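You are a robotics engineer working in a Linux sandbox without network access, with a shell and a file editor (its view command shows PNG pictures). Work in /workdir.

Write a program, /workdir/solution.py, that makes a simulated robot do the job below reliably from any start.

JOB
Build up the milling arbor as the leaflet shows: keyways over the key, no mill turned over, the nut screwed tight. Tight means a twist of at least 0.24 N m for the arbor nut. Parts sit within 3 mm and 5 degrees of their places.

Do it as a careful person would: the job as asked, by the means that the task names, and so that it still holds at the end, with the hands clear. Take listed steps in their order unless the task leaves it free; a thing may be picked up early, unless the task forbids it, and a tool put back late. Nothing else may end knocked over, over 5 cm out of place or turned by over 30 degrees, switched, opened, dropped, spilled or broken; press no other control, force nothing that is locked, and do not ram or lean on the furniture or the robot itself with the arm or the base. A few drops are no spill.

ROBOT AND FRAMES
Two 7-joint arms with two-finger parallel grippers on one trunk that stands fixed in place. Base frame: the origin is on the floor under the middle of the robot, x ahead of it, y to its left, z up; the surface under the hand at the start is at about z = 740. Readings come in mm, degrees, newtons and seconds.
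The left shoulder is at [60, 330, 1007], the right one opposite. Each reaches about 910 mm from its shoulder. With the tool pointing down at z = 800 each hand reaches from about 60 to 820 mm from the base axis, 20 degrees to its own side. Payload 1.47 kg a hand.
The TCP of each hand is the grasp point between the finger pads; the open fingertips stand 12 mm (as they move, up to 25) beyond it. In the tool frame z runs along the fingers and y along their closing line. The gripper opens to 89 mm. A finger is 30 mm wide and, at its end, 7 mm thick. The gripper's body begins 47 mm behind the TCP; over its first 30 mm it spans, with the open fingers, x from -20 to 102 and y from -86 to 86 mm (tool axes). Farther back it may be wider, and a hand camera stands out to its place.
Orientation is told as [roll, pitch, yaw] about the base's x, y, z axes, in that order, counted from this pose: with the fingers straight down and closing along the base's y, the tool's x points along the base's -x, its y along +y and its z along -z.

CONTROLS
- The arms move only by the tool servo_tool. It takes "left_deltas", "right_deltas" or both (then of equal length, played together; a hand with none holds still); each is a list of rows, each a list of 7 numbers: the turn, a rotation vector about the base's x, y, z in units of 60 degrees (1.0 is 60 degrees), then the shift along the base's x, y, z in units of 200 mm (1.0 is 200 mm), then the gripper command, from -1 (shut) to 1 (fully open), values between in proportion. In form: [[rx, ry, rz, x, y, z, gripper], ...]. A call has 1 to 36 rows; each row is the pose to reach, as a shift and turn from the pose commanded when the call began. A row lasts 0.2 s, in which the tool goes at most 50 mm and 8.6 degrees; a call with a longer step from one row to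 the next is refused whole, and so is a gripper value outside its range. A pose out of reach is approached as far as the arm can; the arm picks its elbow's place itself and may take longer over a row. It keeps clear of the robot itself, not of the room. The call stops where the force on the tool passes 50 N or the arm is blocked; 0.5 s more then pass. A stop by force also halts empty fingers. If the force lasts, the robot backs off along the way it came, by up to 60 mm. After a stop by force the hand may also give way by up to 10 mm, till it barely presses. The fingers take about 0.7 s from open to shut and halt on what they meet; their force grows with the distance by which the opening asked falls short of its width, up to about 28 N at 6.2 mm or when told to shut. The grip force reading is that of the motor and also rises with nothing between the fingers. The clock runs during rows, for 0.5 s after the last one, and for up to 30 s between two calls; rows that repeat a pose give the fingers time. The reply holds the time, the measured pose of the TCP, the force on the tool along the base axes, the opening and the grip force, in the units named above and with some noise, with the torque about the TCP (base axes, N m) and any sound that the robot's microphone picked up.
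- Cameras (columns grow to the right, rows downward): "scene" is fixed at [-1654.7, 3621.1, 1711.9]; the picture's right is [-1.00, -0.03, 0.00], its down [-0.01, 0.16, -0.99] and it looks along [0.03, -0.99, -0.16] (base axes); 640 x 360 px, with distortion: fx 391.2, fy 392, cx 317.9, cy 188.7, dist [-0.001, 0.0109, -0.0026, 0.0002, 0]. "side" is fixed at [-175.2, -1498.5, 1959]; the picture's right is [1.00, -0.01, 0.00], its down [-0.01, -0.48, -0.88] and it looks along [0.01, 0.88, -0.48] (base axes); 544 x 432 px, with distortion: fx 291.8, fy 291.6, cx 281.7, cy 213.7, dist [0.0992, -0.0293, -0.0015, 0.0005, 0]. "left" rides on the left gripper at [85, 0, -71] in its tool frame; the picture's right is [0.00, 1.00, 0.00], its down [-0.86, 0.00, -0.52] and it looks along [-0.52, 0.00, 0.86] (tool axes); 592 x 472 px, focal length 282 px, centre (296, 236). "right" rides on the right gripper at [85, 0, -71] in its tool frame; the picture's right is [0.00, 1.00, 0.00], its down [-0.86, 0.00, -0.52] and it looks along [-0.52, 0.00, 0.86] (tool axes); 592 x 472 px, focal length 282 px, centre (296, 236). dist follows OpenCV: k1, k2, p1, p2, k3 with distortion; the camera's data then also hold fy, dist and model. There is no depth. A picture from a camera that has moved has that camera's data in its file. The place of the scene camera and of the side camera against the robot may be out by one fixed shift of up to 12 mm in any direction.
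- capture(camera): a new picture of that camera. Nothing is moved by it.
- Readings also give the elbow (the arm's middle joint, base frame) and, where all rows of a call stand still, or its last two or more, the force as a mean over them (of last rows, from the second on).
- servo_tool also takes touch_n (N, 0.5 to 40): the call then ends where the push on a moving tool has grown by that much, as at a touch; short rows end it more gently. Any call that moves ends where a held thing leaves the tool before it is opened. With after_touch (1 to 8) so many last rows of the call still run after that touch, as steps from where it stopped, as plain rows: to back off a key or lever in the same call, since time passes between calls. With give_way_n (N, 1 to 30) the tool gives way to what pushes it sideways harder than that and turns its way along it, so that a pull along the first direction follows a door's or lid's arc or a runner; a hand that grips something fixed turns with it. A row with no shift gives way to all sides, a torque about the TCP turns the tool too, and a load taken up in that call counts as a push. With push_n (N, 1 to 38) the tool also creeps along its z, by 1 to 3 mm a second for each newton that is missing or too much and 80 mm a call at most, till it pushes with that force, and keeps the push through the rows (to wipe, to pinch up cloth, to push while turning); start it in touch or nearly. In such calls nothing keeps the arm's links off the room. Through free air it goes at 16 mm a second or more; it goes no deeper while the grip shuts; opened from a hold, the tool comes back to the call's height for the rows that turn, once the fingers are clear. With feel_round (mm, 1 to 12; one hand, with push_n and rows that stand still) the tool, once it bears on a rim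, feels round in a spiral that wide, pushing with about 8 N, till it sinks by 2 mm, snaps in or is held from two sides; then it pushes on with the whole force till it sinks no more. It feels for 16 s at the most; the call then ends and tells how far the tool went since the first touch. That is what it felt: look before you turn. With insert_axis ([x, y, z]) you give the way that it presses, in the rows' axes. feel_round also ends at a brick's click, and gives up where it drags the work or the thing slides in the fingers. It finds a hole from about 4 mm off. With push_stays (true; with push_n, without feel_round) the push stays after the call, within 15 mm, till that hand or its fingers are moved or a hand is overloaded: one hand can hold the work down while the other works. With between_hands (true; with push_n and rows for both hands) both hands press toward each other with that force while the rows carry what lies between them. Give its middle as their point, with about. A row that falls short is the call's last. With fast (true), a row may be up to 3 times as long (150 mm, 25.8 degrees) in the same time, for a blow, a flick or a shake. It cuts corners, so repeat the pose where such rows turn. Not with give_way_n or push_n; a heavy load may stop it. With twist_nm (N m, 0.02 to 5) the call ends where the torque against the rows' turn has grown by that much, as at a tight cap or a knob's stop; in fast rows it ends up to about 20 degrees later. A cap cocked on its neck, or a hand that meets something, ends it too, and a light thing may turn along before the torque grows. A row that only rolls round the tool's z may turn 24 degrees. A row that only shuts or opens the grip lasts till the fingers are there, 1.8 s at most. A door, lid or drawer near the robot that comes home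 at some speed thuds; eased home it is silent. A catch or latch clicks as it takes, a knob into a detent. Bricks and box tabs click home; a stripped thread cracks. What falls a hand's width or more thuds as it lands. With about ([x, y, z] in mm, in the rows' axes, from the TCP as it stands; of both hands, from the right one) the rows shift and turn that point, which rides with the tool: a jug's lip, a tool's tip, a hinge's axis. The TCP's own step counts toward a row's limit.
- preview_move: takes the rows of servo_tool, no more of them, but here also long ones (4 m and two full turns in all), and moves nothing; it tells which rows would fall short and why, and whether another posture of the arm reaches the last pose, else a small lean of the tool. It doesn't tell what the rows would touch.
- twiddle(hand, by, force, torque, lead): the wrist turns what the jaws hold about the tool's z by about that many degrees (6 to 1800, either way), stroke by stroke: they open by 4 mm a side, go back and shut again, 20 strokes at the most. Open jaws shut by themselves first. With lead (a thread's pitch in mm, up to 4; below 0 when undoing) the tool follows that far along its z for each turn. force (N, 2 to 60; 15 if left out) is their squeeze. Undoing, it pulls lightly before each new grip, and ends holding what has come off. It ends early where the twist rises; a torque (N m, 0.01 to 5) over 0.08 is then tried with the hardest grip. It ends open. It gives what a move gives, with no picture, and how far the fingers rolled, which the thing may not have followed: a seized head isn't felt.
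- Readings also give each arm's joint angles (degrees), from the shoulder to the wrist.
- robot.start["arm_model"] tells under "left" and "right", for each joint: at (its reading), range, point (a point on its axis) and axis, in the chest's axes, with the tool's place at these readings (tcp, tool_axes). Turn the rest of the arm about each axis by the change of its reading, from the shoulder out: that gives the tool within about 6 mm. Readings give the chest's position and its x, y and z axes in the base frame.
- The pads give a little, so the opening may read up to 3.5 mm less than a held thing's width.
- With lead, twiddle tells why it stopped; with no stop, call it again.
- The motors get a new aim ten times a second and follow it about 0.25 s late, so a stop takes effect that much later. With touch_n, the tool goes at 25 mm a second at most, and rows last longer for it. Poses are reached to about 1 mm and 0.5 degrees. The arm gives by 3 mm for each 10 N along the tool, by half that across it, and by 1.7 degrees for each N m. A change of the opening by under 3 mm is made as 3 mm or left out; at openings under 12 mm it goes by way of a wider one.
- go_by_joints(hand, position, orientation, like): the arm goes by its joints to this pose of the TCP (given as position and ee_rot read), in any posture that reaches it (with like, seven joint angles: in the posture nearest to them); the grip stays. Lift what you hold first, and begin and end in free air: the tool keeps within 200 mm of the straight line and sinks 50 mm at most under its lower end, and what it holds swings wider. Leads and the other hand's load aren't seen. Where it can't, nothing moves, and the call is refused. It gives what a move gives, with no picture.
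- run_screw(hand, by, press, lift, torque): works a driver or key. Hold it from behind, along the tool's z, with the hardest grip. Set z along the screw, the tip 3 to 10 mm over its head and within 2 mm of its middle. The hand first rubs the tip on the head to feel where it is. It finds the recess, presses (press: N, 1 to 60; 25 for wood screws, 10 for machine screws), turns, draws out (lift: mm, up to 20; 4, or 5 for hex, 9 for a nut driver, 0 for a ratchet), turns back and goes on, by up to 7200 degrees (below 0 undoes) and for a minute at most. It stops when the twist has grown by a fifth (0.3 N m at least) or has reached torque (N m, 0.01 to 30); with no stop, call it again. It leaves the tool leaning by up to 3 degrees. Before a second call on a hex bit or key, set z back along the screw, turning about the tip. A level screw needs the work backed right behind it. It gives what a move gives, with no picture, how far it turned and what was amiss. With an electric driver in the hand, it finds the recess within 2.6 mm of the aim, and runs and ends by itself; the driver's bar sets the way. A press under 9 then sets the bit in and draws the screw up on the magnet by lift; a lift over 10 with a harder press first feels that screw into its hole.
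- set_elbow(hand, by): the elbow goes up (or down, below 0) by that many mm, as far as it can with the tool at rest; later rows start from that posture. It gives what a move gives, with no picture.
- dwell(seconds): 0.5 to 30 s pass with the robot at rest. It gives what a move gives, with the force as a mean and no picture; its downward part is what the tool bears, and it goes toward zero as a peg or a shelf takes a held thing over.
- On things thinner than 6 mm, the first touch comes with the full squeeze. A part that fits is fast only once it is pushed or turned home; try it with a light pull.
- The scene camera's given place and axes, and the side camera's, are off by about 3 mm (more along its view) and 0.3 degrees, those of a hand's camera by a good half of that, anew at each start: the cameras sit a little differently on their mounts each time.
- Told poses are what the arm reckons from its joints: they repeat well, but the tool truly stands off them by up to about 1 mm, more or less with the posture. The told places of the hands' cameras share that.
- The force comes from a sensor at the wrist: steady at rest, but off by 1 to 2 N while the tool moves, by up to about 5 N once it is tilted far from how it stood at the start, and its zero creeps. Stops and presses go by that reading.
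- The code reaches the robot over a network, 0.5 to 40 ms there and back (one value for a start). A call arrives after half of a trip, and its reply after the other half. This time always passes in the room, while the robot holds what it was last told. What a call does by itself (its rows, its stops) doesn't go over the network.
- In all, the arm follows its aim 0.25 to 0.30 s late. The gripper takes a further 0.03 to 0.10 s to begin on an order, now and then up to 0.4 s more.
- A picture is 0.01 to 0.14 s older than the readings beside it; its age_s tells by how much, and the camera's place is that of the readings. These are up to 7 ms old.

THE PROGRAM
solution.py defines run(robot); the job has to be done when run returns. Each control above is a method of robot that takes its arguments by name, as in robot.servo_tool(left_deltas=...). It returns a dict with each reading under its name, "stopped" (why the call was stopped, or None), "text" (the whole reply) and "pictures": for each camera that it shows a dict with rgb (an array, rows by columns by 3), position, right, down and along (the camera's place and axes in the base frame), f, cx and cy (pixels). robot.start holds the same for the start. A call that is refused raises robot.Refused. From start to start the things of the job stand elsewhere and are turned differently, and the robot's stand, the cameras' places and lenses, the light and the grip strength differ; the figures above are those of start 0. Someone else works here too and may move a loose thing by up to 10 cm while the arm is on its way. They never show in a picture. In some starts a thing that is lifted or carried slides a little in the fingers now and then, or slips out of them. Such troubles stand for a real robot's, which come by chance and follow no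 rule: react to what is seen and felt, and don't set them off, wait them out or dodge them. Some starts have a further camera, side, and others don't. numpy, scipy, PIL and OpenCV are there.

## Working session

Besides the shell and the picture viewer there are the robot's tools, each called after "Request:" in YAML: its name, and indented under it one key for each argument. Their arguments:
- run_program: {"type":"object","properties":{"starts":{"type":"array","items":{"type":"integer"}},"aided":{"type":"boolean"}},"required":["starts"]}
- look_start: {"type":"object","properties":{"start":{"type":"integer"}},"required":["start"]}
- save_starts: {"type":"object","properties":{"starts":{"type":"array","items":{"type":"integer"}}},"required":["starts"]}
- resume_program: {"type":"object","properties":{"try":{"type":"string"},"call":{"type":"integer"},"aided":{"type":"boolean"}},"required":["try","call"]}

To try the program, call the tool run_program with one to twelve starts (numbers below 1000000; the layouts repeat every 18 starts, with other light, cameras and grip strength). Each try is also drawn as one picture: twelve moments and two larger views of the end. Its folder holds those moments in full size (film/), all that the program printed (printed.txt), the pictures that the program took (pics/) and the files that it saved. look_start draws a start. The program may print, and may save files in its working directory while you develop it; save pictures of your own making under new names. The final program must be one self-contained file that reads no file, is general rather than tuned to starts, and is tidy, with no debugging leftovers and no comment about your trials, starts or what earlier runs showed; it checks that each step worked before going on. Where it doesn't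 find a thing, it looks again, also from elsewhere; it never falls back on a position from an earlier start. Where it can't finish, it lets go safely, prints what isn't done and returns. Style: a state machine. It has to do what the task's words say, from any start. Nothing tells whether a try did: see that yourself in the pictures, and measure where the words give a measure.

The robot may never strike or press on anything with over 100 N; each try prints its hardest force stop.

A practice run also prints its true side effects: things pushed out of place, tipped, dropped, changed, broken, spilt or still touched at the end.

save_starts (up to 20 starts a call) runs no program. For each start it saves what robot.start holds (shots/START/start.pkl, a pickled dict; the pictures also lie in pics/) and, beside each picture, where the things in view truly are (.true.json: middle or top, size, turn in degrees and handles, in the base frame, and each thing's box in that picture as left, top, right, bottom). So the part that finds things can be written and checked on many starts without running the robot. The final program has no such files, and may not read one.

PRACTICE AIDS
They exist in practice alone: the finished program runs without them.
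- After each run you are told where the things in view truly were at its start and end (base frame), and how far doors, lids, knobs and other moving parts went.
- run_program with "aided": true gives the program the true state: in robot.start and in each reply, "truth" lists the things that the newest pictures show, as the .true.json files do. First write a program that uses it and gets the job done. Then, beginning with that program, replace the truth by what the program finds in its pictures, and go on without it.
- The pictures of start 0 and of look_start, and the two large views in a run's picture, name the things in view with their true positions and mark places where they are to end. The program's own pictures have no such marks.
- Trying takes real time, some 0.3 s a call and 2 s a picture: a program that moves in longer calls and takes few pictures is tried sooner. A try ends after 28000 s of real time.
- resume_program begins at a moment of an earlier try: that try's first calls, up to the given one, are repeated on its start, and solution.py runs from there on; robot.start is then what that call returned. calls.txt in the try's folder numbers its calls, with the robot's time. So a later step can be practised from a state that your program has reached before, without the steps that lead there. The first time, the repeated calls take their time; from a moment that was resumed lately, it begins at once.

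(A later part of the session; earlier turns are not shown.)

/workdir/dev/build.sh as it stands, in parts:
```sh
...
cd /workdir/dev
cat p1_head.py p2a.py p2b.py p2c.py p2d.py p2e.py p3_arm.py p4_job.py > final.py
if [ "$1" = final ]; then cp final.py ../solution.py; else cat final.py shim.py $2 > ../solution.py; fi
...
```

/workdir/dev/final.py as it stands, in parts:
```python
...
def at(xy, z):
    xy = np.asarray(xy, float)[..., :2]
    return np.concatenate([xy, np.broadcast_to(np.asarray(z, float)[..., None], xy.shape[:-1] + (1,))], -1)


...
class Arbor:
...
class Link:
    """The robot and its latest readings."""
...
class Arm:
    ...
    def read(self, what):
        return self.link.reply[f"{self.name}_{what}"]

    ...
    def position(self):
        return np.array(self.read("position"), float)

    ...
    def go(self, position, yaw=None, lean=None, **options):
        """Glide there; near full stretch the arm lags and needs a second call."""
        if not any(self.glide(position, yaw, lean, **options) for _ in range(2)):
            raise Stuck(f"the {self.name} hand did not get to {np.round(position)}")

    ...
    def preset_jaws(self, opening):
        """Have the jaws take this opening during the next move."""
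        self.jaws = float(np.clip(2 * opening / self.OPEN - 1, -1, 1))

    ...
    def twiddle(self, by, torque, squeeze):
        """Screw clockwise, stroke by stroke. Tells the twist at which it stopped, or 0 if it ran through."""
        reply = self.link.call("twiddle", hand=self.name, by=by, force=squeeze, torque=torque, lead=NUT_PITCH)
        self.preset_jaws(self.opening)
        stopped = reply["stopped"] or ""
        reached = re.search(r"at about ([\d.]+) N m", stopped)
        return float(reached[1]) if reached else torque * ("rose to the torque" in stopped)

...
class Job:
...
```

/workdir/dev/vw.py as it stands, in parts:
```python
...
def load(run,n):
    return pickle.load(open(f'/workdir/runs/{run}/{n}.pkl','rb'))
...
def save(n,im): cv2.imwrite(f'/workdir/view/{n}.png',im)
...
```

Request:
run_program:
  starts: [1024,1025,1026,1027,1028,1029,1030,1031,1032,1033,1034,1035]
  aided: false

```text
start 1024: the program ran to its end; ended at 954 s after 440 calls; force stops 0; side effects: none; picture: runs/037_start1024/film.png
truly, at the start (base frame, mm): long collar middle [669.0, 93.0, 748.0], turned -130.0 degrees; side mill middle [459.0, 74.0, 745.0], turned 93.0 degrees; short collar middle [752.0, 245.0, 744.0], turned -46.0 degrees; slab mill middle [569.0, 23.0, 750.0], turned 88.0 degrees; short collar middle [615.0, 419.0, 744.0], turned -96.0 degrees; side mill middle [653.0, -132.0, 745.0], turned 7.0 degrees; long collar middle [675.0, 176.0, 748.0], turned -85.0 degrees; angle mill middle [749.0, 131.0, 745.0], turned -60.0 degrees; short collar middle [457.0, 251.0, 744.0], turned 47.0 degrees; running bush middle [684.0, -240.0, 751.0], turned 31.0 degrees; long collar middle [638.0, 305.0, 748.0], turned -149.0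 degrees; arbor nut middle [460.0, 376.0, 747.0], turned 23.0 degrees
truly, at the end (base frame, mm): side mill middle [590.0, 150.0, 807.0], turned -90.0 degrees; slab mill middle [590.0, 150.0, 831.0], turned -90.0 degrees; side mill middle [590.0, 150.0, 855.0], turned -91.0 degrees; long collar middle [590.0, 150.0, 926.0], turned -89.0 degrees; angle mill middle [590.0, 150.0, 881.0], turned -91.0 degrees; running bush middle [590.0, 150.0, 907.0], turned -90.0 degrees; arbor nut middle [590.0, 150.0, 941.0], turned 114.0 degrees; cover nut middle [570.0, -530.0, 747.0], turned 90.0 degrees; wear plate middle [560.0, -660.0, 759.0], turned -90.0 degrees; cover nut middle [640.0, -530.0, 747.0], turned 90.0 degrees; plate rest middle [560.0, -660.0, 748.0], turned -90.0 degrees
angle mill: it does not lie flat
The arbor is built up and its nut is tightened with 0.30 N m.

start 1025: the program ran to its end; ended at 943 s after 425 calls; force stops 0; side effects: none; picture: runs/037_start1025/film.png
truly, at the start (base frame, mm): long collar middle [537.0, 103.0, 748.0], turned 119.0 degrees; side mill middle [644.0, 37.0, 745.0], turned -159.0 degrees; short collar middle [790.0, -47.0, 744.0], turned 155.0 degrees; slab mill middle [520.0, -127.0, 750.0], turned 125.0 degrees; short collar middle [704.0, -38.0, 744.0], turned -31.0 degrees; side mill middle [761.0, -262.0, 745.0], turned -134.0 degrees; long collar middle [596.0, 301.0, 748.0], turned -117.0 degrees; angle mill middle [499.0, -357.0, 745.0], turned 92.0 degrees; short collar middle [516.0, -14.0, 744.0], turned 18.0 degrees; running bush middle [592.0, -228.0, 751.0], turned -3.0 degrees; long collar middle [666.0, 111.0, 748.0], turned -150.0 degrees; arbor nut middle [485.0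, 120.0, 747.0], turned 89.0 degrees
truly, at the end (base frame, mm): long collar middle [640.0, -100.0, 794.0], turned -90.0 degrees; side mill middle [640.0, -100.0, 807.0], turned -92.0 degrees; short collar middle [640.0, -100.0, 891.0], turned -92.0 degrees; slab mill middle [640.0, -100.0, 831.0], turned -88.0 degrees; short collar middle [640.0, -100.0, 845.0], turned -93.0 degrees; side mill middle [640.0, -100.0, 855.0], turned -91.0 degrees; long collar middle [640.0, -100.0, 926.0], turned -92.0 degrees; angle mill middle [640.0, -100.0, 881.0], turned -93.0 degrees; short collar middle [640.0, -100.0, 816.0], turned -90.0 degrees; running bush middle [640.0, -100.0, 907.0], turned -91.0 degrees; long collar middle [640.0, -100.0, 868.0], turned -93.0 degrees; arbor nut middle [640.0, -100.0, 941.0], turned -138.0 degrees
short collar: it is not where it was seen
The arbor is built up and its nut is tightened with 0.30 N m.

start 1026: the program ran to its end; ended at 888 s after 390 calls; force stops 0; side effects: none; picture: runs/037_start1026/film.png
truly, at the start (base frame, mm): long collar middle [701.0, 177.0, 748.0], turned 25.0 degrees; side mill middle [718.0, -254.0, 745.0], turned -160.0 degrees; short collar middle [436.0, 153.0, 744.0], turned 65.0 degrees; slab mill middle [446.0, -62.0, 750.0], turned 153.0 degrees; short collar middle [498.0, 34.0, 744.0], turned -45.0 degrees; side mill middle [731.0, -168.0, 745.0], turned 152.0 degrees; long collar middle [507.0, 94.0, 748.0], turned -115.0 degrees; angle mill middle [652.0, -143.0, 745.0], turned -175.0 degrees; short collar middle [723.0, 7.0, 744.0], turned -46.0 degrees; running bush middle [645.0, -421.0, 751.0], turned -14.0 degrees; long collar middle [771.0, 322.0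, 748.0], turned -4.0 degrees; arbor nut middle [602.0, 192.0, 747.0], turned -124.0 degrees
truly, at the end (base frame, mm): long collar middle [590.0, 0.0, 868.0], turned -91.0 degrees; side mill middle [590.0, 0.0, 807.0], turned -90.0 degrees; short collar middle [590.0, 0.0, 845.0], turned -90.0 degrees; slab mill middle [590.0, 0.0, 831.0], turned -91.0 degrees; short collar middle [590.0, 0.0, 816.0], turned -91.0 degrees; side mill middle [590.0, 0.0, 855.0], turned -92.0 degrees; long collar middle [590.0, 0.0, 794.0], turned -91.0 degrees; angle mill middle [590.0, 0.0, 881.0], turned -91.0 degrees; short collar middle [590.0, 0.0, 891.0], turned -89.0 degrees; running bush middle [590.0, 0.0, 907.0], turned -90.0 degrees; long collar middle [590.0, 0.0, 926.0], turned -90.0 degrees; arbor nut middle [590.0, 0.0, 941.0], turned -48.0 degrees
The arbor is built up and its nut is tightened with 0.30 N m.

start 1027: the program ran to its end; ended at 935 s after 377 calls; force stops 0; side effects: none; picture: runs/037_start1027/film.png
truly, at the start (base frame, mm): long collar middle [416.0, 366.0, 748.0], turned -177.0 degrees; side mill middle [661.0, 299.0, 745.0], turned 5.0 degrees; short collar middle [673.0, 152.0, 744.0], turned 144.0 degrees; slab mill middle [554.0, -4.0, 750.0], turned 71.0 degrees; short collar middle [745.0, 490.0, 744.0], turned -146.0 degrees; side mill middle [723.0, 64.0, 745.0], turned -137.0 degrees; long collar middle [734.0, 369.0, 748.0], turned 96.0 degrees; angle mill middle [462.0, 210.0, 745.0], turned 37.0 degrees; short collar middle [555.0, 270.0, 744.0], turned 25.0 degrees; running bush middle [647.0, 49.0, 751.0], turned 76.0 degrees; long collar middle [642.0, 447.0, 748.0], turned 102.0 degrees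; arbor nut middle [470.0, 485.0, 747.0], turned -131.0 degrees
truly, at the end (base frame, mm): side mill middle [590.0, 150.0, 807.0], turned -92.0 degrees; short collar middle [590.0, 150.0, 891.0], turned -94.0 degrees; slab mill middle [590.0, 150.0, 831.0], turned -90.0 degrees; side mill middle [590.0, 150.0, 855.0], turned -92.0 degrees; long collar middle [590.0, 150.0, 926.0], turned -95.0 degrees; angle mill middle [590.0, 150.0, 881.0], turned -93.0 degrees; running bush middle [590.0, 150.0, 907.0], turned -94.0 degrees; arbor nut middle [590.0, 150.0, 941.0], turned -43.0 degrees; cover nut middle [570.0, -530.0, 747.0], turned 90.0 degrees; wear plate middle [560.0, -660.0, 759.0], turned -90.0 degrees; cover nut middle [640.0, -530.0, 747.0], turned 90.0 degrees; plate rest middle [560.0, -660.0, 748.0], turned -90.0 degrees
The arbor is built up and its nut is tightened with 0.28 N m.

start 1028: the program ran to its end; ended at 892 s after 389 calls; force stops 0; side effects: none; picture: runs/037_start1028/film.png
truly, at the start (base frame, mm): long collar middle [707.0, 311.0, 748.0], turned 37.0 degrees; side mill middle [714.0, -61.0, 745.0], turned 100.0 degrees; short collar middle [482.0, 69.0, 744.0], turned -128.0 degrees; slab mill middle [449.0, -3.0, 750.0], turned 52.0 degrees; short collar middle [386.0, 48.0, 744.0], turned 143.0 degrees; side mill middle [694.0, -401.0, 745.0], turned -85.0 degrees; long collar middle [714.0, 125.0, 748.0], turned 0.0 degrees; angle mill middle [516.0, -120.0, 745.0], turned -150.0 degrees; short collar middle [781.0, 256.0, 744.0], turned -17.0 degrees; running bush middle [545.0, -411.0, 751.0], turned -23.0 degrees; long collar middle [490.0, 352.0, 748.0], turned 96.0 degrees; arbor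 nut middle [622.0, 185.0, 747.0], turned -147.0 degrees
truly, at the end (base frame, mm): side mill middle [590.0, 0.0, 855.0], turned -90.0 degrees; slab mill middle [590.0, 0.0, 831.0], turned -90.0 degrees; side mill middle [590.0, 0.0, 807.0], turned -91.0 degrees; angle mill middle [590.0, 0.0, 881.0], turned -92.0 degrees; short collar middle [590.0, 0.0, 891.0], turned -89.0 degrees; running bush middle [590.0, 0.0, 907.0], turned -90.0 degrees; long collar middle [590.0, 0.0, 926.0], turned -90.0 degrees; arbor nut middle [590.0, 0.0, 941.0], turned -89.0 degrees
The arbor is built up and its nut is tightened with 0.30 N m.

start 1029: the program ran to its end; ended at 897 s after 385 calls; force stops 0; side effects: none; picture: runs/037_start1029/film.png
truly, at the start (base frame, mm): long collar middle [455.0, -117.0, 748.0], turned 117.0 degrees; side mill middle [768.0, -408.0, 745.0], turned 84.0 degrees; short collar middle [738.0, 166.0, 744.0], turned -20.0 degrees; slab mill middle [591.0, -330.0, 750.0], turned 48.0 degrees; short collar middle [544.0, 223.0, 744.0], turned -20.0 degrees; side mill middle [431.0, -366.0, 745.0], turned 50.0 degrees; long collar middle [544.0, 292.0, 748.0], turned 110.0 degrees; angle mill middle [487.0, -238.0, 745.0], turned 92.0 degrees; short collar middle [708.0, -60.0, 744.0], turned 151.0 degrees; running bush middle [611.0, -227.0, 751.0], turned 160.0 degrees; long collar middle [452.0, 91.0, 748.0], turned -94.0 degrees; arbor nut middle [671.0, 303.0, 747.0], turned -65.0 degrees
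truly, at the end (base frame, mm): side mill middle [590.0, -50.0, 855.0], turned -91.0 degrees; slab mill middle [590.0, -50.0, 831.0], turned -90.0 degrees; side mill middle [590.0, -50.0, 807.0], turned -90.0 degrees; long collar middle [590.0, -50.0, 926.0], turned -92.0 degrees; angle mill middle [590.0, -50.0, 881.0], turned -93.0 degrees; short collar middle [590.0, -50.0, 891.0], turned -91.0 degrees; running bush middle [590.0, -50.0, 907.0], turned -93.0 degrees; arbor nut middle [590.0, -50.0, 941.0], turned -102.0 degrees
The arbor is built up and its nut is tightened with 0.30 N m.

start 1030: the program ran to its end; ended at 1264 s after 645 calls; force stops 0; side effects: none; picture: runs/037_start1030/film.png
truly, at the start (base frame, mm): long collar middle [739.0, -255.0, 748.0], turned 141.0 degrees; side mill middle [507.0, -374.0, 745.0], turned -138.0 degrees; short collar middle [634.0, -97.0, 744.0], turned 133.0 degrees; slab mill middle [676.0, -277.0, 750.0], turned 165.0 degrees; short collar middle [745.0, -158.0, 744.0], turned -116.0 degrees; side mill middle [577.0, -543.0, 745.0], turned -42.0 degrees; long collar middle [620.0, 165.0, 748.0], turned 99.0 degrees; angle mill middle [758.0, -469.0, 745.0], turned 168.0 degrees; short collar middle [511.0, 113.0, 744.0], turned 174.0 degrees; running bush middle [689.0, -347.0, 751.0], turned 55.0 degrees; long collar middle [455.0, 77.0, 748.0], turned -24.0 degrees; arbor nut middle [662.0, 44.0, 747.0], turned 27.0 degrees
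truly, at the end (base frame, mm): long collar middle [590.0, -250.0, 926.0], turned -90.0 degrees; arbor nut middle [590.0, -250.0, 941.0], turned 153.0 degrees
short collar: the right hand lost its load
slab mill: the right hand lost its load
short collar: the right hand lost its load
short collar: the right hand lost its load
short collar: it is not on the arbor
short collar: the right hand lost its load
long collar: the right hand lost its load
long collar: the right hand lost its load
short collar: the fingers have no room beside it
running bush: the right hand lost its load
running bush: it does not lie flat
running bush: the right hand lost its load
The arbor is built up and its nut is tightened with 0.30 N m.

start 1031: the program ran to its end; ended at 969 s after 443 calls; force stops 0; side effects: none; picture: runs/037_start1031/film.png
truly, at the start (base frame, mm): long collar middle [495.0, 417.0, 748.0], turned 16.0 degrees; side mill middle [519.0, 14.0, 745.0], turned 9.0 degrees; short collar middle [520.0, 135.0, 744.0], turned 82.0 degrees; slab mill middle [494.0, -213.0, 750.0], turned 81.0 degrees; short collar middle [757.0, 94.0, 744.0], turned -113.0 degrees; side mill middle [734.0, -82.0, 745.0], turned -151.0 degrees; long collar middle [703.0, 237.0, 748.0], turned -35.0 degrees; angle mill middle [489.0, -102.0, 745.0], turned -136.0 degrees; short collar middle [731.0, 163.0, 744.0], turned -49.0 degrees; running bush middle [656.0, -203.0, 751.0], turned 102.0 degrees; long collar middle [509.0, 206.0, 748.0], turned -30.0 degrees; arbor nut middle [707.0, 307.0, 747.0], turned -2.0 degrees
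truly, at the end (base frame, mm): long collar middle [640.0, 0.0, 926.0], turned -90.0 degrees; side mill middle [640.0, 0.0, 807.0], turned -91.0 degrees; slab mill middle [640.0, 0.0, 831.0], turned -90.0 degrees; side mill middle [640.0, 0.0, 855.0], turned -91.0 degrees; angle mill middle [640.0, 0.0, 881.0], turned -91.0 degrees; running bush middle [640.0, 0.0, 907.0], turned -88.0 degrees; arbor nut middle [640.0, 0.0, 941.0], turned 9.0 degrees
short collar: the left hand lost its load
arbor nut: the left hand lost its load
The arbor is built up and its nut is tightened with 0.30 N m.

start 1032: the program ran to its end; ended at 874 s after 376 calls; force stops 0; side effects: none; picture: runs/037_start1032/film.png
truly, at the start (base frame, mm): long collar middle [687.0, 107.0, 748.0], turned 86.0 degrees; side mill middle [680.0, -123.0, 745.0], turned 87.0 degrees; short collar middle [701.0, 258.0, 744.0], turned -55.0 degrees; slab mill middle [570.0, -133.0, 750.0], turned 100.0 degrees; short collar middle [657.0, 315.0, 744.0], turned -100.0 degrees; side mill middle [604.0, -1.0, 745.0], turned -5.0 degrees; long collar middle [594.0, 425.0, 748.0], turned 89.0 degrees; angle mill middle [566.0, 253.0, 745.0], turned 115.0 degrees; short collar middle [492.0, 491.0, 744.0], turned -123.0 degrees; running bush middle [379.0, -94.0, 751.0], turned 133.0 degrees; long collar middle [429.0, 274.0, 748.0], turned 139.0 degrees; arbor nut middle [437.0, 547.0, 747.0], turned 155.0 degrees
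truly, at the end (base frame, mm): long collar middle [590.0, 150.0, 926.0], turned -89.0 degrees; side mill middle [590.0, 150.0, 855.0], turned -91.0 degrees; short collar middle [590.0, 150.0, 891.0], turned -88.0 degrees; slab mill middle [590.0, 150.0, 831.0], turned -91.0 degrees; side mill middle [590.0, 150.0, 807.0], turned -91.0 degrees; angle mill middle [590.0, 150.0, 881.0], turned -91.0 degrees; running bush middle [590.0, 150.0, 907.0], turned -89.0 degrees; arbor nut middle [590.0, 150.0, 941.0], turned -103.0 degrees; cover nut middle [570.0, -530.0, 747.0], turned 90.0 degrees; wear plate middle [560.0, -660.0, 759.0], turned -90.0 degrees; cover nut middle [640.0, -530.0, 747.0], turned 90.0 degrees; plate rest middle [560.0, -660.0, 748.0], turned -90.0 degrees
The arbor is built up and its nut is tightened with 0.30 N m.

start 1033: the program ran to its end; ended at 1014 s after 447 calls; force stops 0; side effects: none; picture: runs/037_start1033/film.png
truly, at the start (base frame, mm): long collar middle [719.0, 228.0, 748.0], turned -154.0 degrees; side mill middle [769.0, 55.0, 745.0], turned 87.0 degrees; short collar middle [788.0, 439.0, 744.0], turned -121.0 degrees; slab mill middle [619.0, -218.0, 750.0], turned 153.0 degrees; short collar middle [567.0, 288.0, 744.0], turned 4.0 degrees; side mill middle [603.0, -23.0, 745.0], turned 108.0 degrees; long collar middle [600.0, 342.0, 748.0], turned 169.0 degrees; angle mill middle [501.0, -76.0, 745.0], turned 86.0 degrees; short collar middle [637.0, 259.0, 744.0], turned -1.0 degrees; running bush middle [759.0, -91.0, 751.0], turned 145.0 degrees; long collar middle [694.0, 298.0, 748.0], turned -138.0 degrees; arbor nut middle [679.0, 431.0, 747.0], turned -154.0 degrees
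truly, at the end (base frame, mm): side mill middle [640.0, 100.0, 855.0], turned -92.0 degrees; short collar middle [640.0, 100.0, 891.0], turned -89.0 degrees; slab mill middle [640.0, 100.0, 831.0], turned -92.0 degrees; side mill middle [640.0, 100.0, 807.0], turned -89.0 degrees; long collar middle [640.0, 100.0, 926.0], turned -90.0 degrees; angle mill middle [640.0, 100.0, 881.0], turned -91.0 degrees; running bush middle [640.0, 100.0, 907.0], turned -89.0 degrees; arbor nut middle [640.0, 100.0, 941.0], turned -63.0 degrees; cover nut middle [620.0, -580.0, 747.0], turned 90.0 degrees
side mill: it does not lie flat
side mill: the fingers did not get it
running bush: the right hand lost its load
The arbor is built up and its nut is tightened with 0.30 N m.

start 1034: the program ran to its end; ended at 1627 s after 853 calls; force stops 0; side effects: ga angle is still touched; picture: runs/037_start1034/film.png
truly, at the start (base frame, mm): long collar middle [553.0, -49.0, 748.0], turned 132.0 degrees; side mill middle [617.0, -255.0, 745.0], turned 57.0 degrees; short collar middle [605.0, 199.0, 744.0], turned 38.0 degrees; slab mill middle [729.0, 30.0, 750.0], turned -88.0 degrees; short collar middle [520.0, 298.0, 744.0], turned 67.0 degrees; side mill middle [716.0, -91.0, 745.0], turned 101.0 degrees; long collar middle [653.0, -46.0, 748.0], turned -105.0 degrees; angle mill middle [500.0, 109.0, 745.0], turned -35.0 degrees; short collar middle [695.0, 153.0, 744.0], turned -137.0 degrees; running bush middle [564.0, -125.0, 751.0], turned -15.0 degrees; long collar middle [684.0, 240.0, 748.0], turned -116.0 degrees; arbor nut middle [565.0, 384.0, 747.0], turned 64.0 degrees
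truly, at the end (base frame, mm): long collar middle [553.0, -49.0, 748.0], turned 132.0 degrees; side mill middle [590.0, 50.0, 855.0], turned -90.0 degrees; short collar middle [520.0, 298.0, 744.0], turned 67.0 degrees; side mill middle [590.0, 50.0, 807.0], turned -90.0 degrees; running bush middle [564.0, -125.0, 751.0], turned -15.0 degrees; long collar middle [590.0, 50.0, 868.0], turned -90.0 degrees; arbor nut middle [565.0, 384.0, 747.0], turned 64.0 degrees; cover nut middle [570.0, -630.0, 747.0], turned 90.0 degrees
long collar: it is not where it was seen
short collar: the left hand lost its load
angle mill: the right hand lost its load
angle mill: it is not on the arbor
angle mill: it does not lie flat
angle mill: it does not lie flat
angle mill: it does not lie flat
angle mill: it does not lie flat
angle mill: no hand gets at it
angle mill: it does not lie flat
angle mill: it does not lie flat
angle mill: no hand gets at it
angle mill: it does not lie flat
angle mill: it does not lie flat
angle mill: no hand gets at it
angle mill: it does not lie flat
angle mill: it does not lie flat
angle mill: it does not lie flat
angle mill: it does not lie flat
angle mill: it does not lie flat
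angle mill: no hand gets at it
Not done: angle mill, short collar, running bush, long collar, arbor nut

start 1035: the program ran to its end; ended at 1028 s after 451 calls; force stops 0; side effects: none; picture: runs/037_start1035/film.png
truly, at the start (base frame, mm): long collar middle [605.0, 176.0, 748.0], turned 138.0 degrees; side mill middle [457.0, -96.0, 745.0], turned -141.0 degrees; short collar middle [638.0, 394.0, 744.0], turned -154.0 degrees; slab mill middle [747.0, -144.0, 750.0], turned -96.0 degrees; short collar middle [505.0, 115.0, 744.0], turned 60.0 degrees; side mill middle [436.0, 65.0, 745.0], turned 114.0 degrees; long collar middle [464.0, 386.0, 748.0], turned 163.0 degrees; angle mill middle [610.0, -90.0, 745.0], turned -88.0 degrees; short collar middle [664.0, 217.0, 744.0], turned 57.0 degrees; running bush middle [520.0, -297.0, 751.0], turned 85.0 degrees; long collar middle [676.0, 100.0, 748.0], turned -146.0 degrees; arbor nut middle [594.0, 289.0, 747.0], turned -39.0 degrees
truly, at the end (base frame, mm): side mill middle [590.0, 50.0, 855.0], turned -90.0 degrees; short collar middle [590.0, 50.0, 891.0], turned -88.0 degrees; slab mill middle [590.0, 50.0, 831.0], turned -92.0 degrees; side mill middle [590.0, 50.0, 807.0], turned -89.0 degrees; angle mill middle [590.0, 50.0, 881.0], turned -92.0 degrees; running bush middle [590.0, 50.0, 907.0], turned -89.0 degrees; long collar middle [590.0, 50.0, 926.0], turned -90.0 degrees; arbor nut middle [590.0, 50.0, 941.0], turned 51.0 degrees; cover nut middle [570.0, -630.0, 747.0], turned 90.0 degrees
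long collar: it does not go down the arbor
long collar: it does not show plainly in the fingers
The arbor is built up and its nut is tightened with 0.28 N m.
```

View /workdir/runs/037_start1034/film.png

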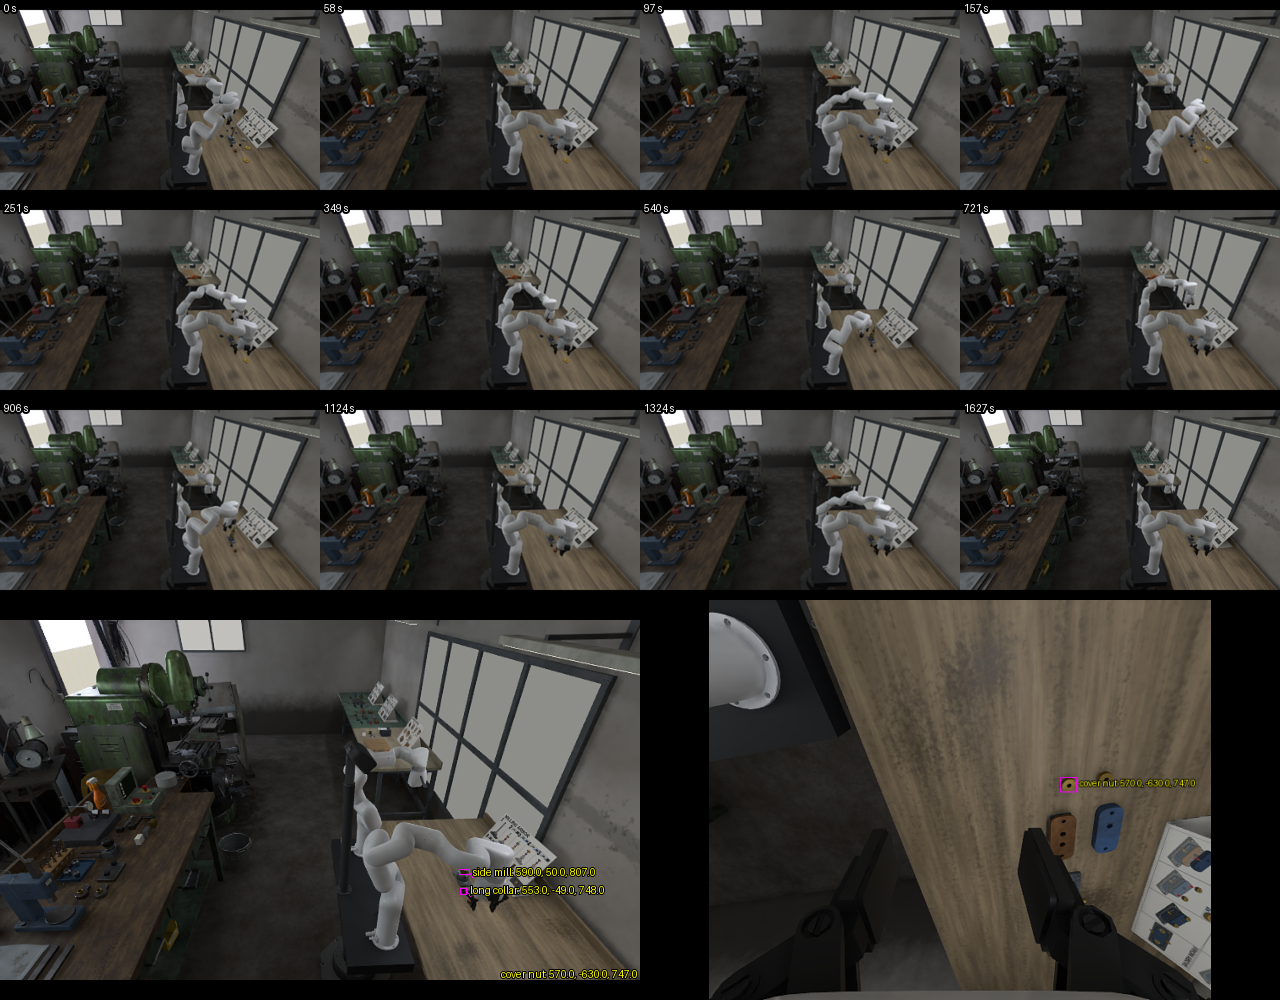

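```bash
cd /workdir; ls runs/037_start1034/pics | grep png | tr '\n' ' ' | cut -c1-2500; echo; grep -n capture runs/037_start1034/calls.txt | awk -F'[: ]' '{printf "%s@%s ", $2,$3}' | cut -c1-2600
```

```text
000_left.png 000_right.png 000_scene.png 000_side.png 003_left.png 006_left.png 008_left.png 012_right.png 014_right.png 016_right.png 021_left.png 025_left.png 027_left.png 030_left.png 032_left.png 035_left.png 043_right.png 047_right.png 049_right.png 052_right.png 054_right.png 057_right.png 065_left.png 069_left.png 071_left.png 074_left.png 077_right.png 080_right.png 082_right.png 086_right.png 092_right.png 098_right.png 111_right.png 116_right.png 121_right.png 129_right.png 139_right.png 145_left.png 150_left.png 156_left.png 170_left.png 175_left.png 180_left.png 192_left.png 198_left.png 203_left.png 213_left.png 218_left.png 223_left.png 231_left.png 233_left.png 235_left.png 238_right.png 240_right.png 242_right.png 247_left.png 252_left.png 258_left.png 269_left.png 274_right.png 278_right.png 284_right.png 289_right.png 300_right.png 305_left.png 311_left.png 316_left.png 327_left.png 332_right.png 338_right.png 346_right.png 349_right.png 351_right.png 353_right.png 356_left.png 358_left.png 361_left.png 363_left.png 365_left.png 367_left.png 369_left.png 372_right.png 374_right.png 376_right.png 378_right.png 383_left.png 392_left.png 394_left.png 396_left.png 400_right.png 402_right.png 404_right.png 406_right.png 408_right.png 410_right.png 412_right.png 415_left.png 417_left.png 419_left.png 421_left.png 426_right.png 436_left.png 439_left.png 441_left.png 444_right.png 446_right.png 448_right.png 450_right.png 452_right.png 454_right.png 456_right.png 459_left.png 461_left.png 463_left.png 465_left.png 469_left.png 480_right.png 482_right.png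 485_right.png 488_left.png 490_left.png 492_left.png 494_left.png 496_left.png 498_left.png 500_left.png 503_right.png 505_right.png 507_right.png 509_right.png 513_right.png 517_right.png 519_right.png 521_right.png 524_left.png 526_left.png 528_left.png 530_left.png 532_left.png 534_left.png 536_left.png 539_right.png 542_right.png 544_right.png 546_right.png 550_left.png 561_left.png 563_left.png 565_left.png 568_right.png 570_right.png 572_right.png 574_right.png 576_right.png 578_right.png 580_right.png 583_left.png 585_left.png 587_left.png 589_left.png 594_right.png 599_right.png 601_right.png 603_right.png 606_left.png 608_left.png 610_left.png 612_left.png 614_left.png 616_left.png 618_left.png 621_right.png 624_right.png 626_right.png 628_right.png 632_left.png 642_right.png 644_right.png 646_right.png 650_left.png 652_left.png 654_left.png 656_left.png 658_left.png 660_left.png 662_lef

3@4.7 5@6.9 7@8.3 10@12.5 12@14.6 14@16.7 18@29.8 21@33.2 23@36.6 25@40.1 27@43.5 29@46.9 35@61.2 38@64.5 40@68.1 42@71.7 44@75.3 46@78.7 52@93.0 55@99.5 57@101.6 59@102.9 62@107.0 64@109.1 66@110.5 69@119.9 74@126.5 79@133.8 89@156.9 93@165.3 98@172.7 104@185.0 113@203.3 118@214.6 123@222.9 128@231.2 140@259.8 144@265.4 149@272.7 160@293.4 165@300.3 170@307.4 179@325.4 183@333.7 188@341.7 195@354.3 197@356.4 199@357.6 202@361.9 204@363.3 206@365.3 210@377.4 215@384.0 220@390.9 230@414.1 235@423.3 239@429.9 244@437.7 249@449.1 259@474.5 264@485.4 269@491.9 274@499.4 284@524.0 289@533.3 294@540.5 302@554.8 305@558.1 307@559.6 309@561.8 312@566.0 314@568.1 316@570.2 318@576.1 320@578.2 322@580.2 324@583.9 327@587.6 329@589.8 331@591.9 333@595.5 337@613.2 346@635.1 348@636.4 350@637.7 353@641.8 355@643.9 357@645.3 359@651.2 361@654.0 363@656.9 365@660.5 368@665.1 370@668.0 372@670.0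 374@672.8 378@692.3 388@718.5 390@720.6 392@721.9 395@726.1 397@728.2 399@729.5 401@735.7 403@738.6 405@741.4 407@744.2 410@748.0 412@750.1 414@753.0 416@756.5 419@774.0 430@809.0 432@811.1 434@812.5 437@815.7 439@817.0 441@818.5 443@823.9 445@826.1 447@829.0 449@832.5 452@837.1 454@840.0 456@842.0 458@844.8 461@862.5 465@876.6 467@878.0 469@879.5 472@882.9 474@884.9 476@886.4 478@892.5 480@895.4 482@897.5 484@900.2 487@904.1 489@906.4 491@908.6 493@911.5 497@930.9 507@961.6 509@963.7 511@965.1 514@969.4 516@971.5 518@973.5 520@979.8 522@982.6 524@985.5 526@989.0 529@993.6 531@995.8 533@997.9 535@1000.7 539@1020.7 544@1035.3 546@1037.5 548@1038.8 551@1042.8 553@1044.9 555@1046.2 557@1052.3 559@1054.4 561@1056.6 563@1059.4 566@1063.3 568@1066.2 570@1068.2 572@1071.0 576@1088.0 586@1118.3 588@1120.5 590@1121.7 593@1126.5 595@1128.6 597@1130.7 599@1136.7 601@1139.5 603@1141.7 605@1144.5 608@1149.1 610@1152.0 612@1154.8 614@1158.4 618@1178.1 623@1192.8 625@1194.2 627@1196.2 630@1200.3 632@1202.4 634@1204.5 636@1210.5 638@1212.7 640@1215.5 642@1219.1 645@1222.4 647@1225.3 649@1228.1 651@1231.7 655@1250.2 665@1275.7 667@1277.8 669@1279.1 672@1283.1 674@1285.2 676@1286.6 678@1292.5 680@1295.4 682@1297.4 684@1300.2 687@1304.8 689@1307.6 691@1309.7 693@1312.5 696@1325.9 706@1356.5 708@1358.6 710@1360.0 713@1363.2 715@1365.3 717@1367.4 719@1372.3 721@1374.4 723@1377.3 725@1380.9 728@1385.4 730@1388.3 732@1390.3 734@1393.1 737@1410.0 746@1433.9 748@1436.0 750@1437.3 753@1441.3 755@1443.4 757@1444.8 759@1449.9 761@1451.9 763@1454.8 765@1457.5 768@1461.3 770@1463.4 772@1465.4 774@1469.0 778@1487.7 788@1516.5 790@1517.8 792@1519.2 795@1524.0 797@1526.1 799@1527.5 801@1532.7 803@1534.7 805@153
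```

```bash
cd /workdir; python3 - <<'E'
from PIL import Image, ImageDraw
n=['332_right','338_right','346_right','349_right','351_right','383_left']
W=Image.new('RGB',(592*3,472*2))
for i,k in enumerate(n):
    im=Image.open(f'runs/037_start1034/pics/{k}.png').convert('RGB').point(lambda v:min(255,int(255*(v/255)**0.7))); ImageDraw.Draw(im).text((5,5),k,fill='yellow'); W.paste(im,(592*(i%3),472*(i//3)))
W.resize((1500,797)).save('dev/v_1034a.png')
E
sed -n 290,304p runs/037_start1034/calls.txt
```

```text
290 535.0 s servo_tool
291 537.7 s servo_tool
292 538.9 s servo_tool
293 540.5 s servo_tool
294 540.5 s capture
295 542.5 s servo_tool
296 545.1 s servo_tool
297 547.3 s servo_tool
298 548.5 s servo_tool
299 550.1 s servo_tool
300 551.2 s servo_tool
301 554.8 s servo_tool
302 554.8 s capture
303 556.5 s servo_tool
304 558.1 s go_by_joints
```

View /workdir/dev/v_1034a.png

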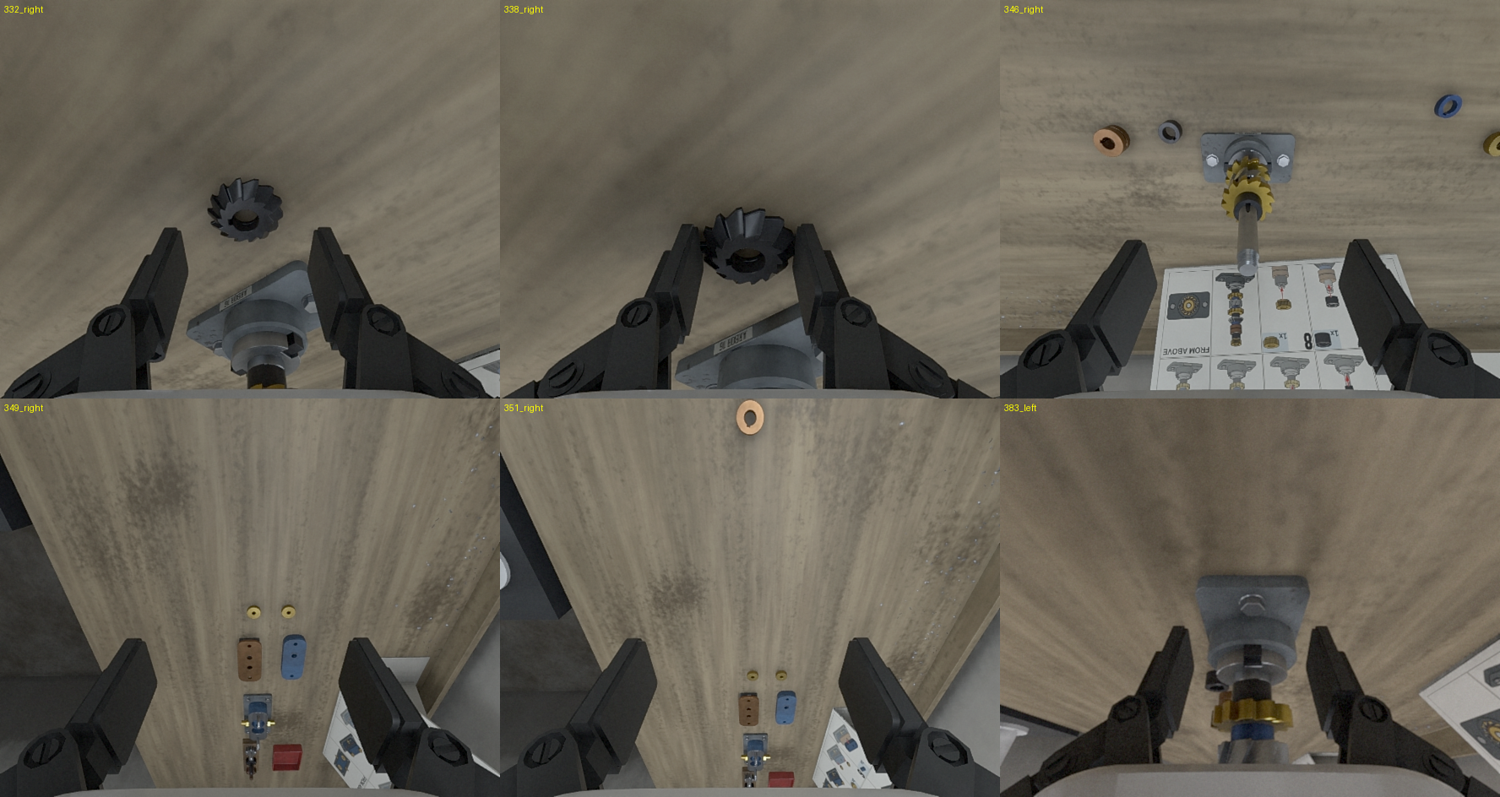

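```bash
cd /workdir; python3 - <<'E'
from PIL import Image, ImageDraw
n=['353_right','356_left','358_left','361_left','363_left','365_left','367_left','369_left','372_right','374_right','376_right','378_right']
W=Image.new('RGB',(592*4,472*3))
for i,k in enumerate(n):
    im=Image.open(f'runs/037_start1034/pics/{k}.png').convert('RGB').point(lambda v:min(255,int(255*(v/255)**0.6))); ImageDraw.Draw(im).text((5,5),k,fill='yellow'); W.paste(im,(592*(i%4),472*(i//4)))
W.resize((1776,1062)).save('dev/v_1034b.png')
E
```

```text
(no output)
```

View /workdir/dev/v_1034b.png

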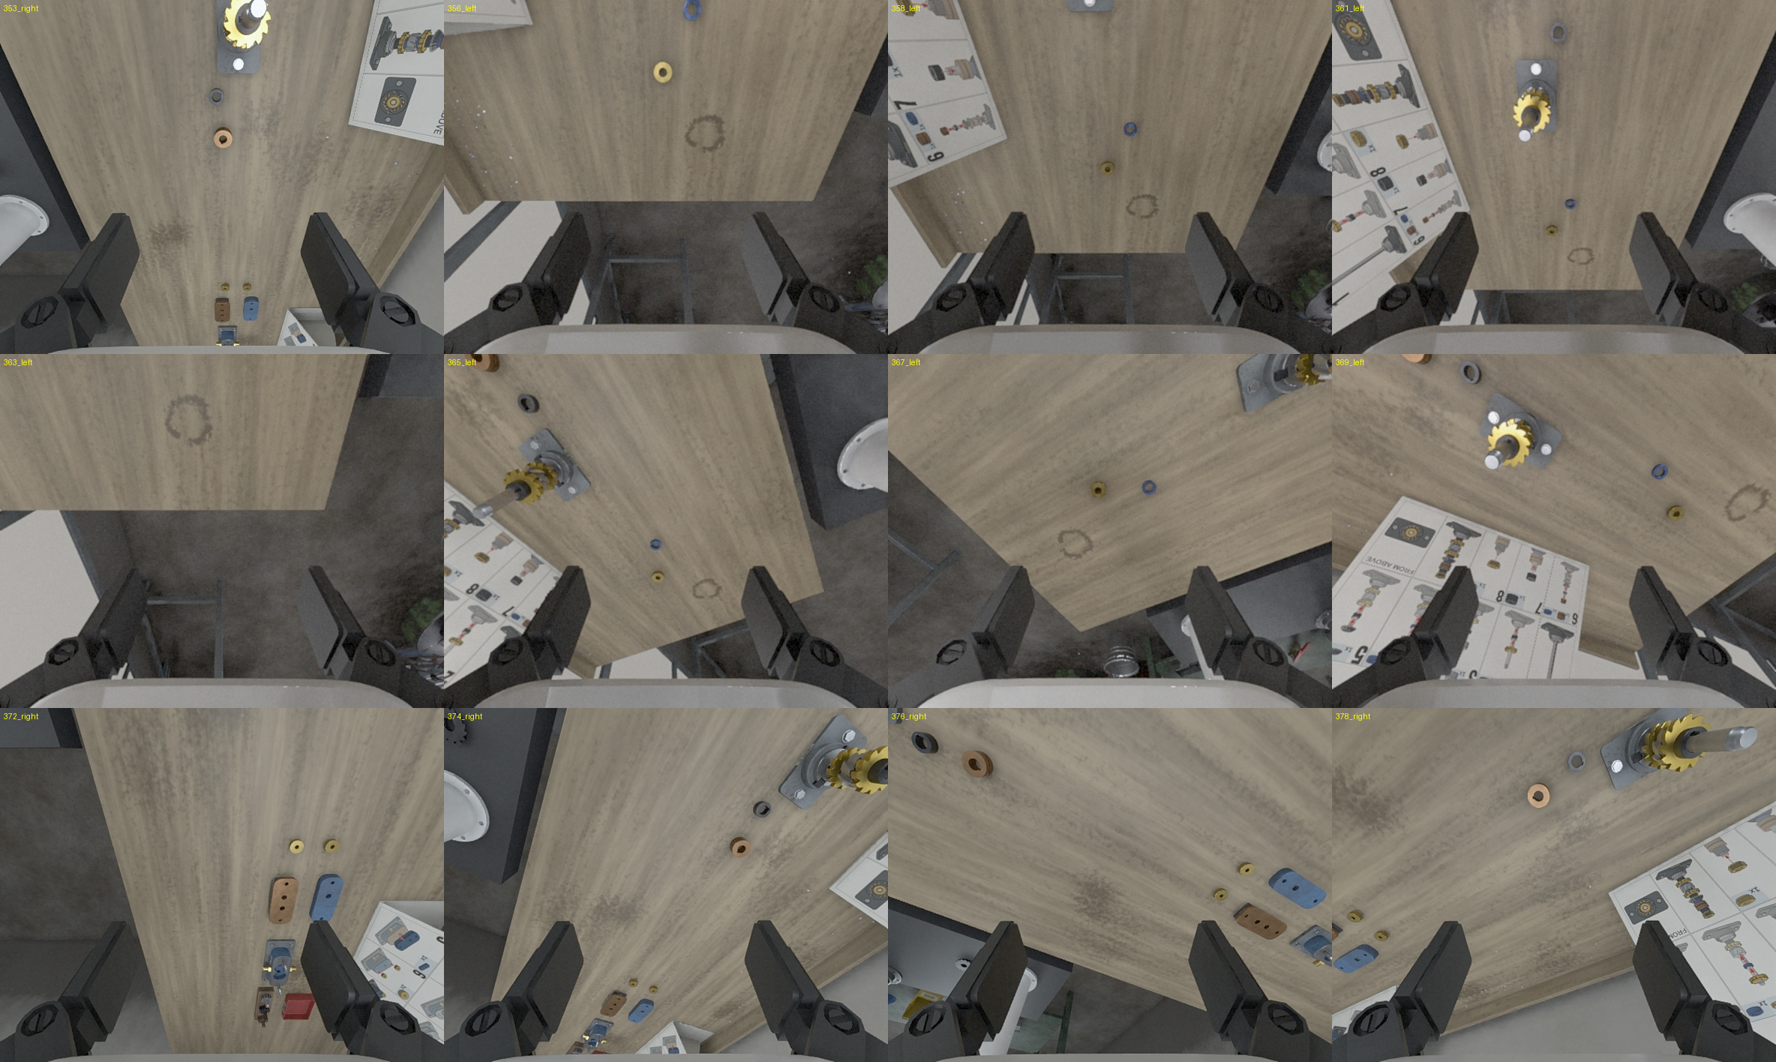

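```bash
cd /workdir; tail -22 runs/037_start1027/calls.txt | tr '\n' ';'; echo; for s in 035_start1002 035_start1010 036_start1022 037_start1035 037_start1029 037_start1025; do echo -n "$s: "; grep twiddle runs/$s/calls.txt | awk '{printf "%s@%s ", $1,$2}'; echo; done; cat dev/exp3.py; python3 - <<'E'
import pickle
R=pickle.load(open('/workdir/runs/034_start83/rec.pkl','rb'))
print([t for t in R[-1]['truth'] if 'nut' in t['name']][:1])
E
```

```text
356 846.5 s twiddle;357 847.6 s servo_tool;358 865.0 s twiddle;359 867.1 s servo_tool;360 872.2 s twiddle;361 873.5 s servo_tool;362 878.7 s twiddle;363 880.0 s servo_tool;364 885.8 s twiddle;365 887.1 s servo_tool;366 898.6 s twiddle;367 899.8 s servo_tool;368 907.5 s twiddle;369 910.5 s servo_tool;370 923.3 s twiddle;371 924.4 s servo_tool;372 925.5 s servo_tool;373 926.7 s servo_tool;374 931.6 s servo_tool;375 931.6 s capture;376 933.0 s servo_tool;377 935.2 s go_by_joints;
035_start1002: 410@780.9 412@838.1 414@906.3 416@919.6 418@929.4 420@946.4 422@961.1 
035_start1010: 422@849.6 424@908.4 426@964.6 428@973.1 430@981.4 432@988.3 434@994.9 436@1011.1 438@1033.9 440@1041.5 442@1048.2 444@1063.8 446@1077.2 448@1086.9 450@1102.9 
036_start1022: 478@911.0 480@968.1 482@1025.1 484@1038.4 486@1057.0 488@1072.8 
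037_start1035: 434@855.3 436@913.7 438@969.2 440@982.2 442@1001.2 444@1016.5 
037_start1029: 370@722.0 372@781.2 374@836.3 376@864.6 378@884.0 
037_start1025: 410@783.9 412@838.9 414@895.2 416@908.9 418@929.6 

def run(robot):
    job = Job.__new__(Job)
    job.link = Link(robot); arm = job.arm = Arm(job.link, 'left'); job.arms = [arm]
    arm.arbor_xy = np.array([590.35, -49.9]); job.arbor = Arbor(arm.arbor_xy, 180.0); job.done = 10; arm.jaws = -1.0
    def yaws():
        T = robot.capture(camera='left')['truth']
        return [(t['name'][0], t['yaw'], t['centre']) for t in sorted(T, key=lambda t: t['centre'][2]) if 888 < t['centre'][2] < 930 and abs(t['centre'][0] - 590) < 4]
    VARIANT
    print(arm.position, arm.force, yaws())
    job.let_go(); print('released', arm.position, arm.force, yaws())
[{'name': 'arbor nut', 'centre': [640.0, 100.0, 941.0], 'size': [32.0, 32.0, 14.0], 'yaw': 5.0, 'tilt': 0, 'foot_top_z': [934.0, 948.0]}]
```

```bash
cd /workdir; grep -n "twiddle" runs/037_start1027/calls.txt | head -4; cat > dev/exp4.py <<'E'

def run(robot):
    job = Job.__new__(Job)
    job.link = Link(robot)
    arms = [Arm(job.link, h) for h in ('left', 'right')]
    arm = job.arm = min(arms, key=lambda a: a.position[2]); job.arms = [arm]
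    arm.arbor_xy = arm.position[:2].copy(); job.arbor = Arbor(arm.arbor_xy, 180.0); job.done = 11; arm.preset_jaws(arm.opening)
    def yaws():
        T = {t['centre'][2]: t for c in (arm.name, 'scene') for t in robot.capture(camera=c)['truth'] if abs(t['centre'][0] - arm.arbor_xy[0]) < 6 and t['centre'][2] > 875}
        return ' '.join('%s%d:%d' % (t['name'][:2], z, t['yaw']) for z, t in sorted(T.items()))
    def screw(by, tw, sq):
        yaw = arm.yaw
        r = arm.twiddle(by, tw, sq); txt = [l[:90] for l in job.link.reply['text'].split('\n') if l.startswith(('fingers', 'strokes', 'stopped'))]
        p = arm.position
        arm.go(at(arm.arbor_xy, arm.position[2]), yaw, 0)
        print(by, tw, sq, txt, p, yaws()); return r
    print(arm.name, arm.position, yaws())
    VARIANT
E
cat > dev/mk4.sh <<'E'
#!/bin/sh
cd /workdir/dev
python3 - "$1" <<'P'
import sys
open('/workdir/solution.py','w').write(open('final.py').read()+open('exp4.py').read().replace('VARIANT',sys.argv[1].replace('\\n','\n    ')))
P
E
chmod +x dev/mk4.sh; dev/mk4.sh 'for a in ((720,.06,15),(70,.3,60),(12,.28,60),(12,.26,60),(12,.25,60),(540,.06,15),(70,.3,60),(12,.28,60)): screw(*a)'; tail -3 solution.py
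```

```text
348:348 672.1 s twiddle
351:351 739.1 s twiddle
354:354 806.6 s twiddle
356:356 846.5 s twiddle
        print(by, tw, sq, txt, p, yaws()); return r
    print(arm.name, arm.position, yaws())
    for a in ((720,.06,15),(70,.3,60),(12,.28,60),(12,.26,60),(12,.25,60),(540,.06,15),(70,.3,60),(12,.28,60)): screw(*a)
```

Request:
resume_program:
  try: "037_start1027"
  call: 355
  aided: true

```text
start 1027: the program ran to its end; ended at 952 s after 34 calls; force stops 0; side effects: none; picture: runs/038_start1027/film.png
truly, at the start (base frame, mm): long collar middle [416.0, 366.0, 748.0], turned -177.0 degrees; side mill middle [661.0, 299.0, 745.0], turned 5.0 degrees; short collar middle [673.0, 152.0, 744.0], turned 144.0 degrees; slab mill middle [554.0, -4.0, 750.0], turned 71.0 degrees; short collar middle [745.0, 490.0, 744.0], turned -146.0 degrees; side mill middle [723.0, 64.0, 745.0], turned -137.0 degrees; long collar middle [734.0, 369.0, 748.0], turned 96.0 degrees; angle mill middle [462.0, 210.0, 745.0], turned 37.0 degrees; short collar middle [555.0, 270.0, 744.0], turned 25.0 degrees; running bush middle [647.0, 49.0, 751.0], turned 76.0 degrees; long collar middle [642.0, 447.0, 748.0], turned 102.0 degrees; arbor nut middle [470.0, 485.0, 747.0], turned -131.0 degrees
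truly, at the end (base frame, mm): side mill middle [590.0, 150.0, 807.0], turned -92.0 degrees; slab mill middle [590.0, 150.0, 831.0], turned -89.0 degrees; side mill middle [590.0, 150.0, 855.0], turned -91.0 degrees; long collar middle [590.0, 150.0, 926.0], turned -91.0 degrees; angle mill middle [590.0, 150.0, 881.0], turned -91.0 degrees; running bush middle [590.0, 150.0, 907.0], turned -91.0 degrees; arbor nut middle [590.0, 150.0, 941.0], turned -40.0 degrees; leaflet middle [872.0, 226.0, 873.0], turned -90.0 degrees; cover nut middle [570.0, -530.0, 747.0], turned 90.0 degrees; wear plate middle [560.0, -660.0, 759.0], turned -90.0 degrees; cover nut middle [640.0, -530.0, 747.0], turned 90.0 degrees; plate rest middle [560.0, -660.0, 748.0], turned -90.0 degrees
left [589.8 150.2 960.5] an881:-88 sh891:-89 ru907:-87 lo926:-87 ar943:62
720 0.06 15 ['fingers rolled: 397.0', 'strokes: 5', 'stopped: the twist at the wrist rose to the torque asked for'] [589.8 150.7 958. ] an881:-88 sh891:-89 ru907:-87 lo926:-87 ar941:6
70 0.3 60 ['fingers rolled: 47.0', 'strokes: 2', 'stopped: the twist at the wrist rose to the torque asked for'] [590.  150.7 957.9] an881:-90 sh891:-91 ru907:-90 lo926:-89 ar941:-33
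12 0.28 60 ['fingers rolled: 1.0', 'strokes: 2', 'stopped: the twist at the wrist rose to the torque asked for'] [590.1 150.6 958. ] an881:-90 sh891:-91 ru907:-90 lo926:-89 ar941:-34
12 0.26 60 ['fingers rolled: 1.0', 'strokes: 2', 'stopped: the twist at the wrist rose to the torque asked for'] [590.2 150.6 957.9] an881:-90 sh891:-90 ru907:-90 lo926:-89 ar941:-33
12 0.25 60 ['fingers rolled: 1.0', 'strokes: 2', 'stopped: the twist at the wrist rose to the torque asked for'] [589.8 150.8 957.9] an881:-90 sh891:-91 ru907:-90 lo926:-90 ar941:-34
540 0.06 15 ['fingers rolled: 0.0', 'strokes: 2', 'stopped: the twist at the wrist rose to the torque asked for'] [590.2 150.6 957.7] an881:-90 sh891:-91 ru907:-90 lo926:-89 ar941:-30
70 0.3 60 ['fingers rolled: 22.0', 'strokes: 2', 'stopped: the twist at the wrist rose to the torque asked for'] [590.3 150.4 957.7] an881:-91 sh891:-91 ru907:-91 lo926:-90 ar941:-39
12 0.28 60 ['fingers rolled: 1.0', 'strokes: 2', 'stopped: the twist at the wrist rose to the torque asked for'] [590.  150.7 957.6] an881:-91 sh891:-92 ru907:-91 lo926:-91 ar941:-40
```

```bash
cd /workdir; dev/mk4.sh 'print([l[:120] for l in robot.start["text"].split("\n") if l.startswith(("fingers", "strokes", "stopped"))])'; tail -2 solution.py
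```

```text
    print([l[:120] for l in robot.start["text"].split("
    ") if l.startswith(("fingers", "strokes", "stopped"))])
```

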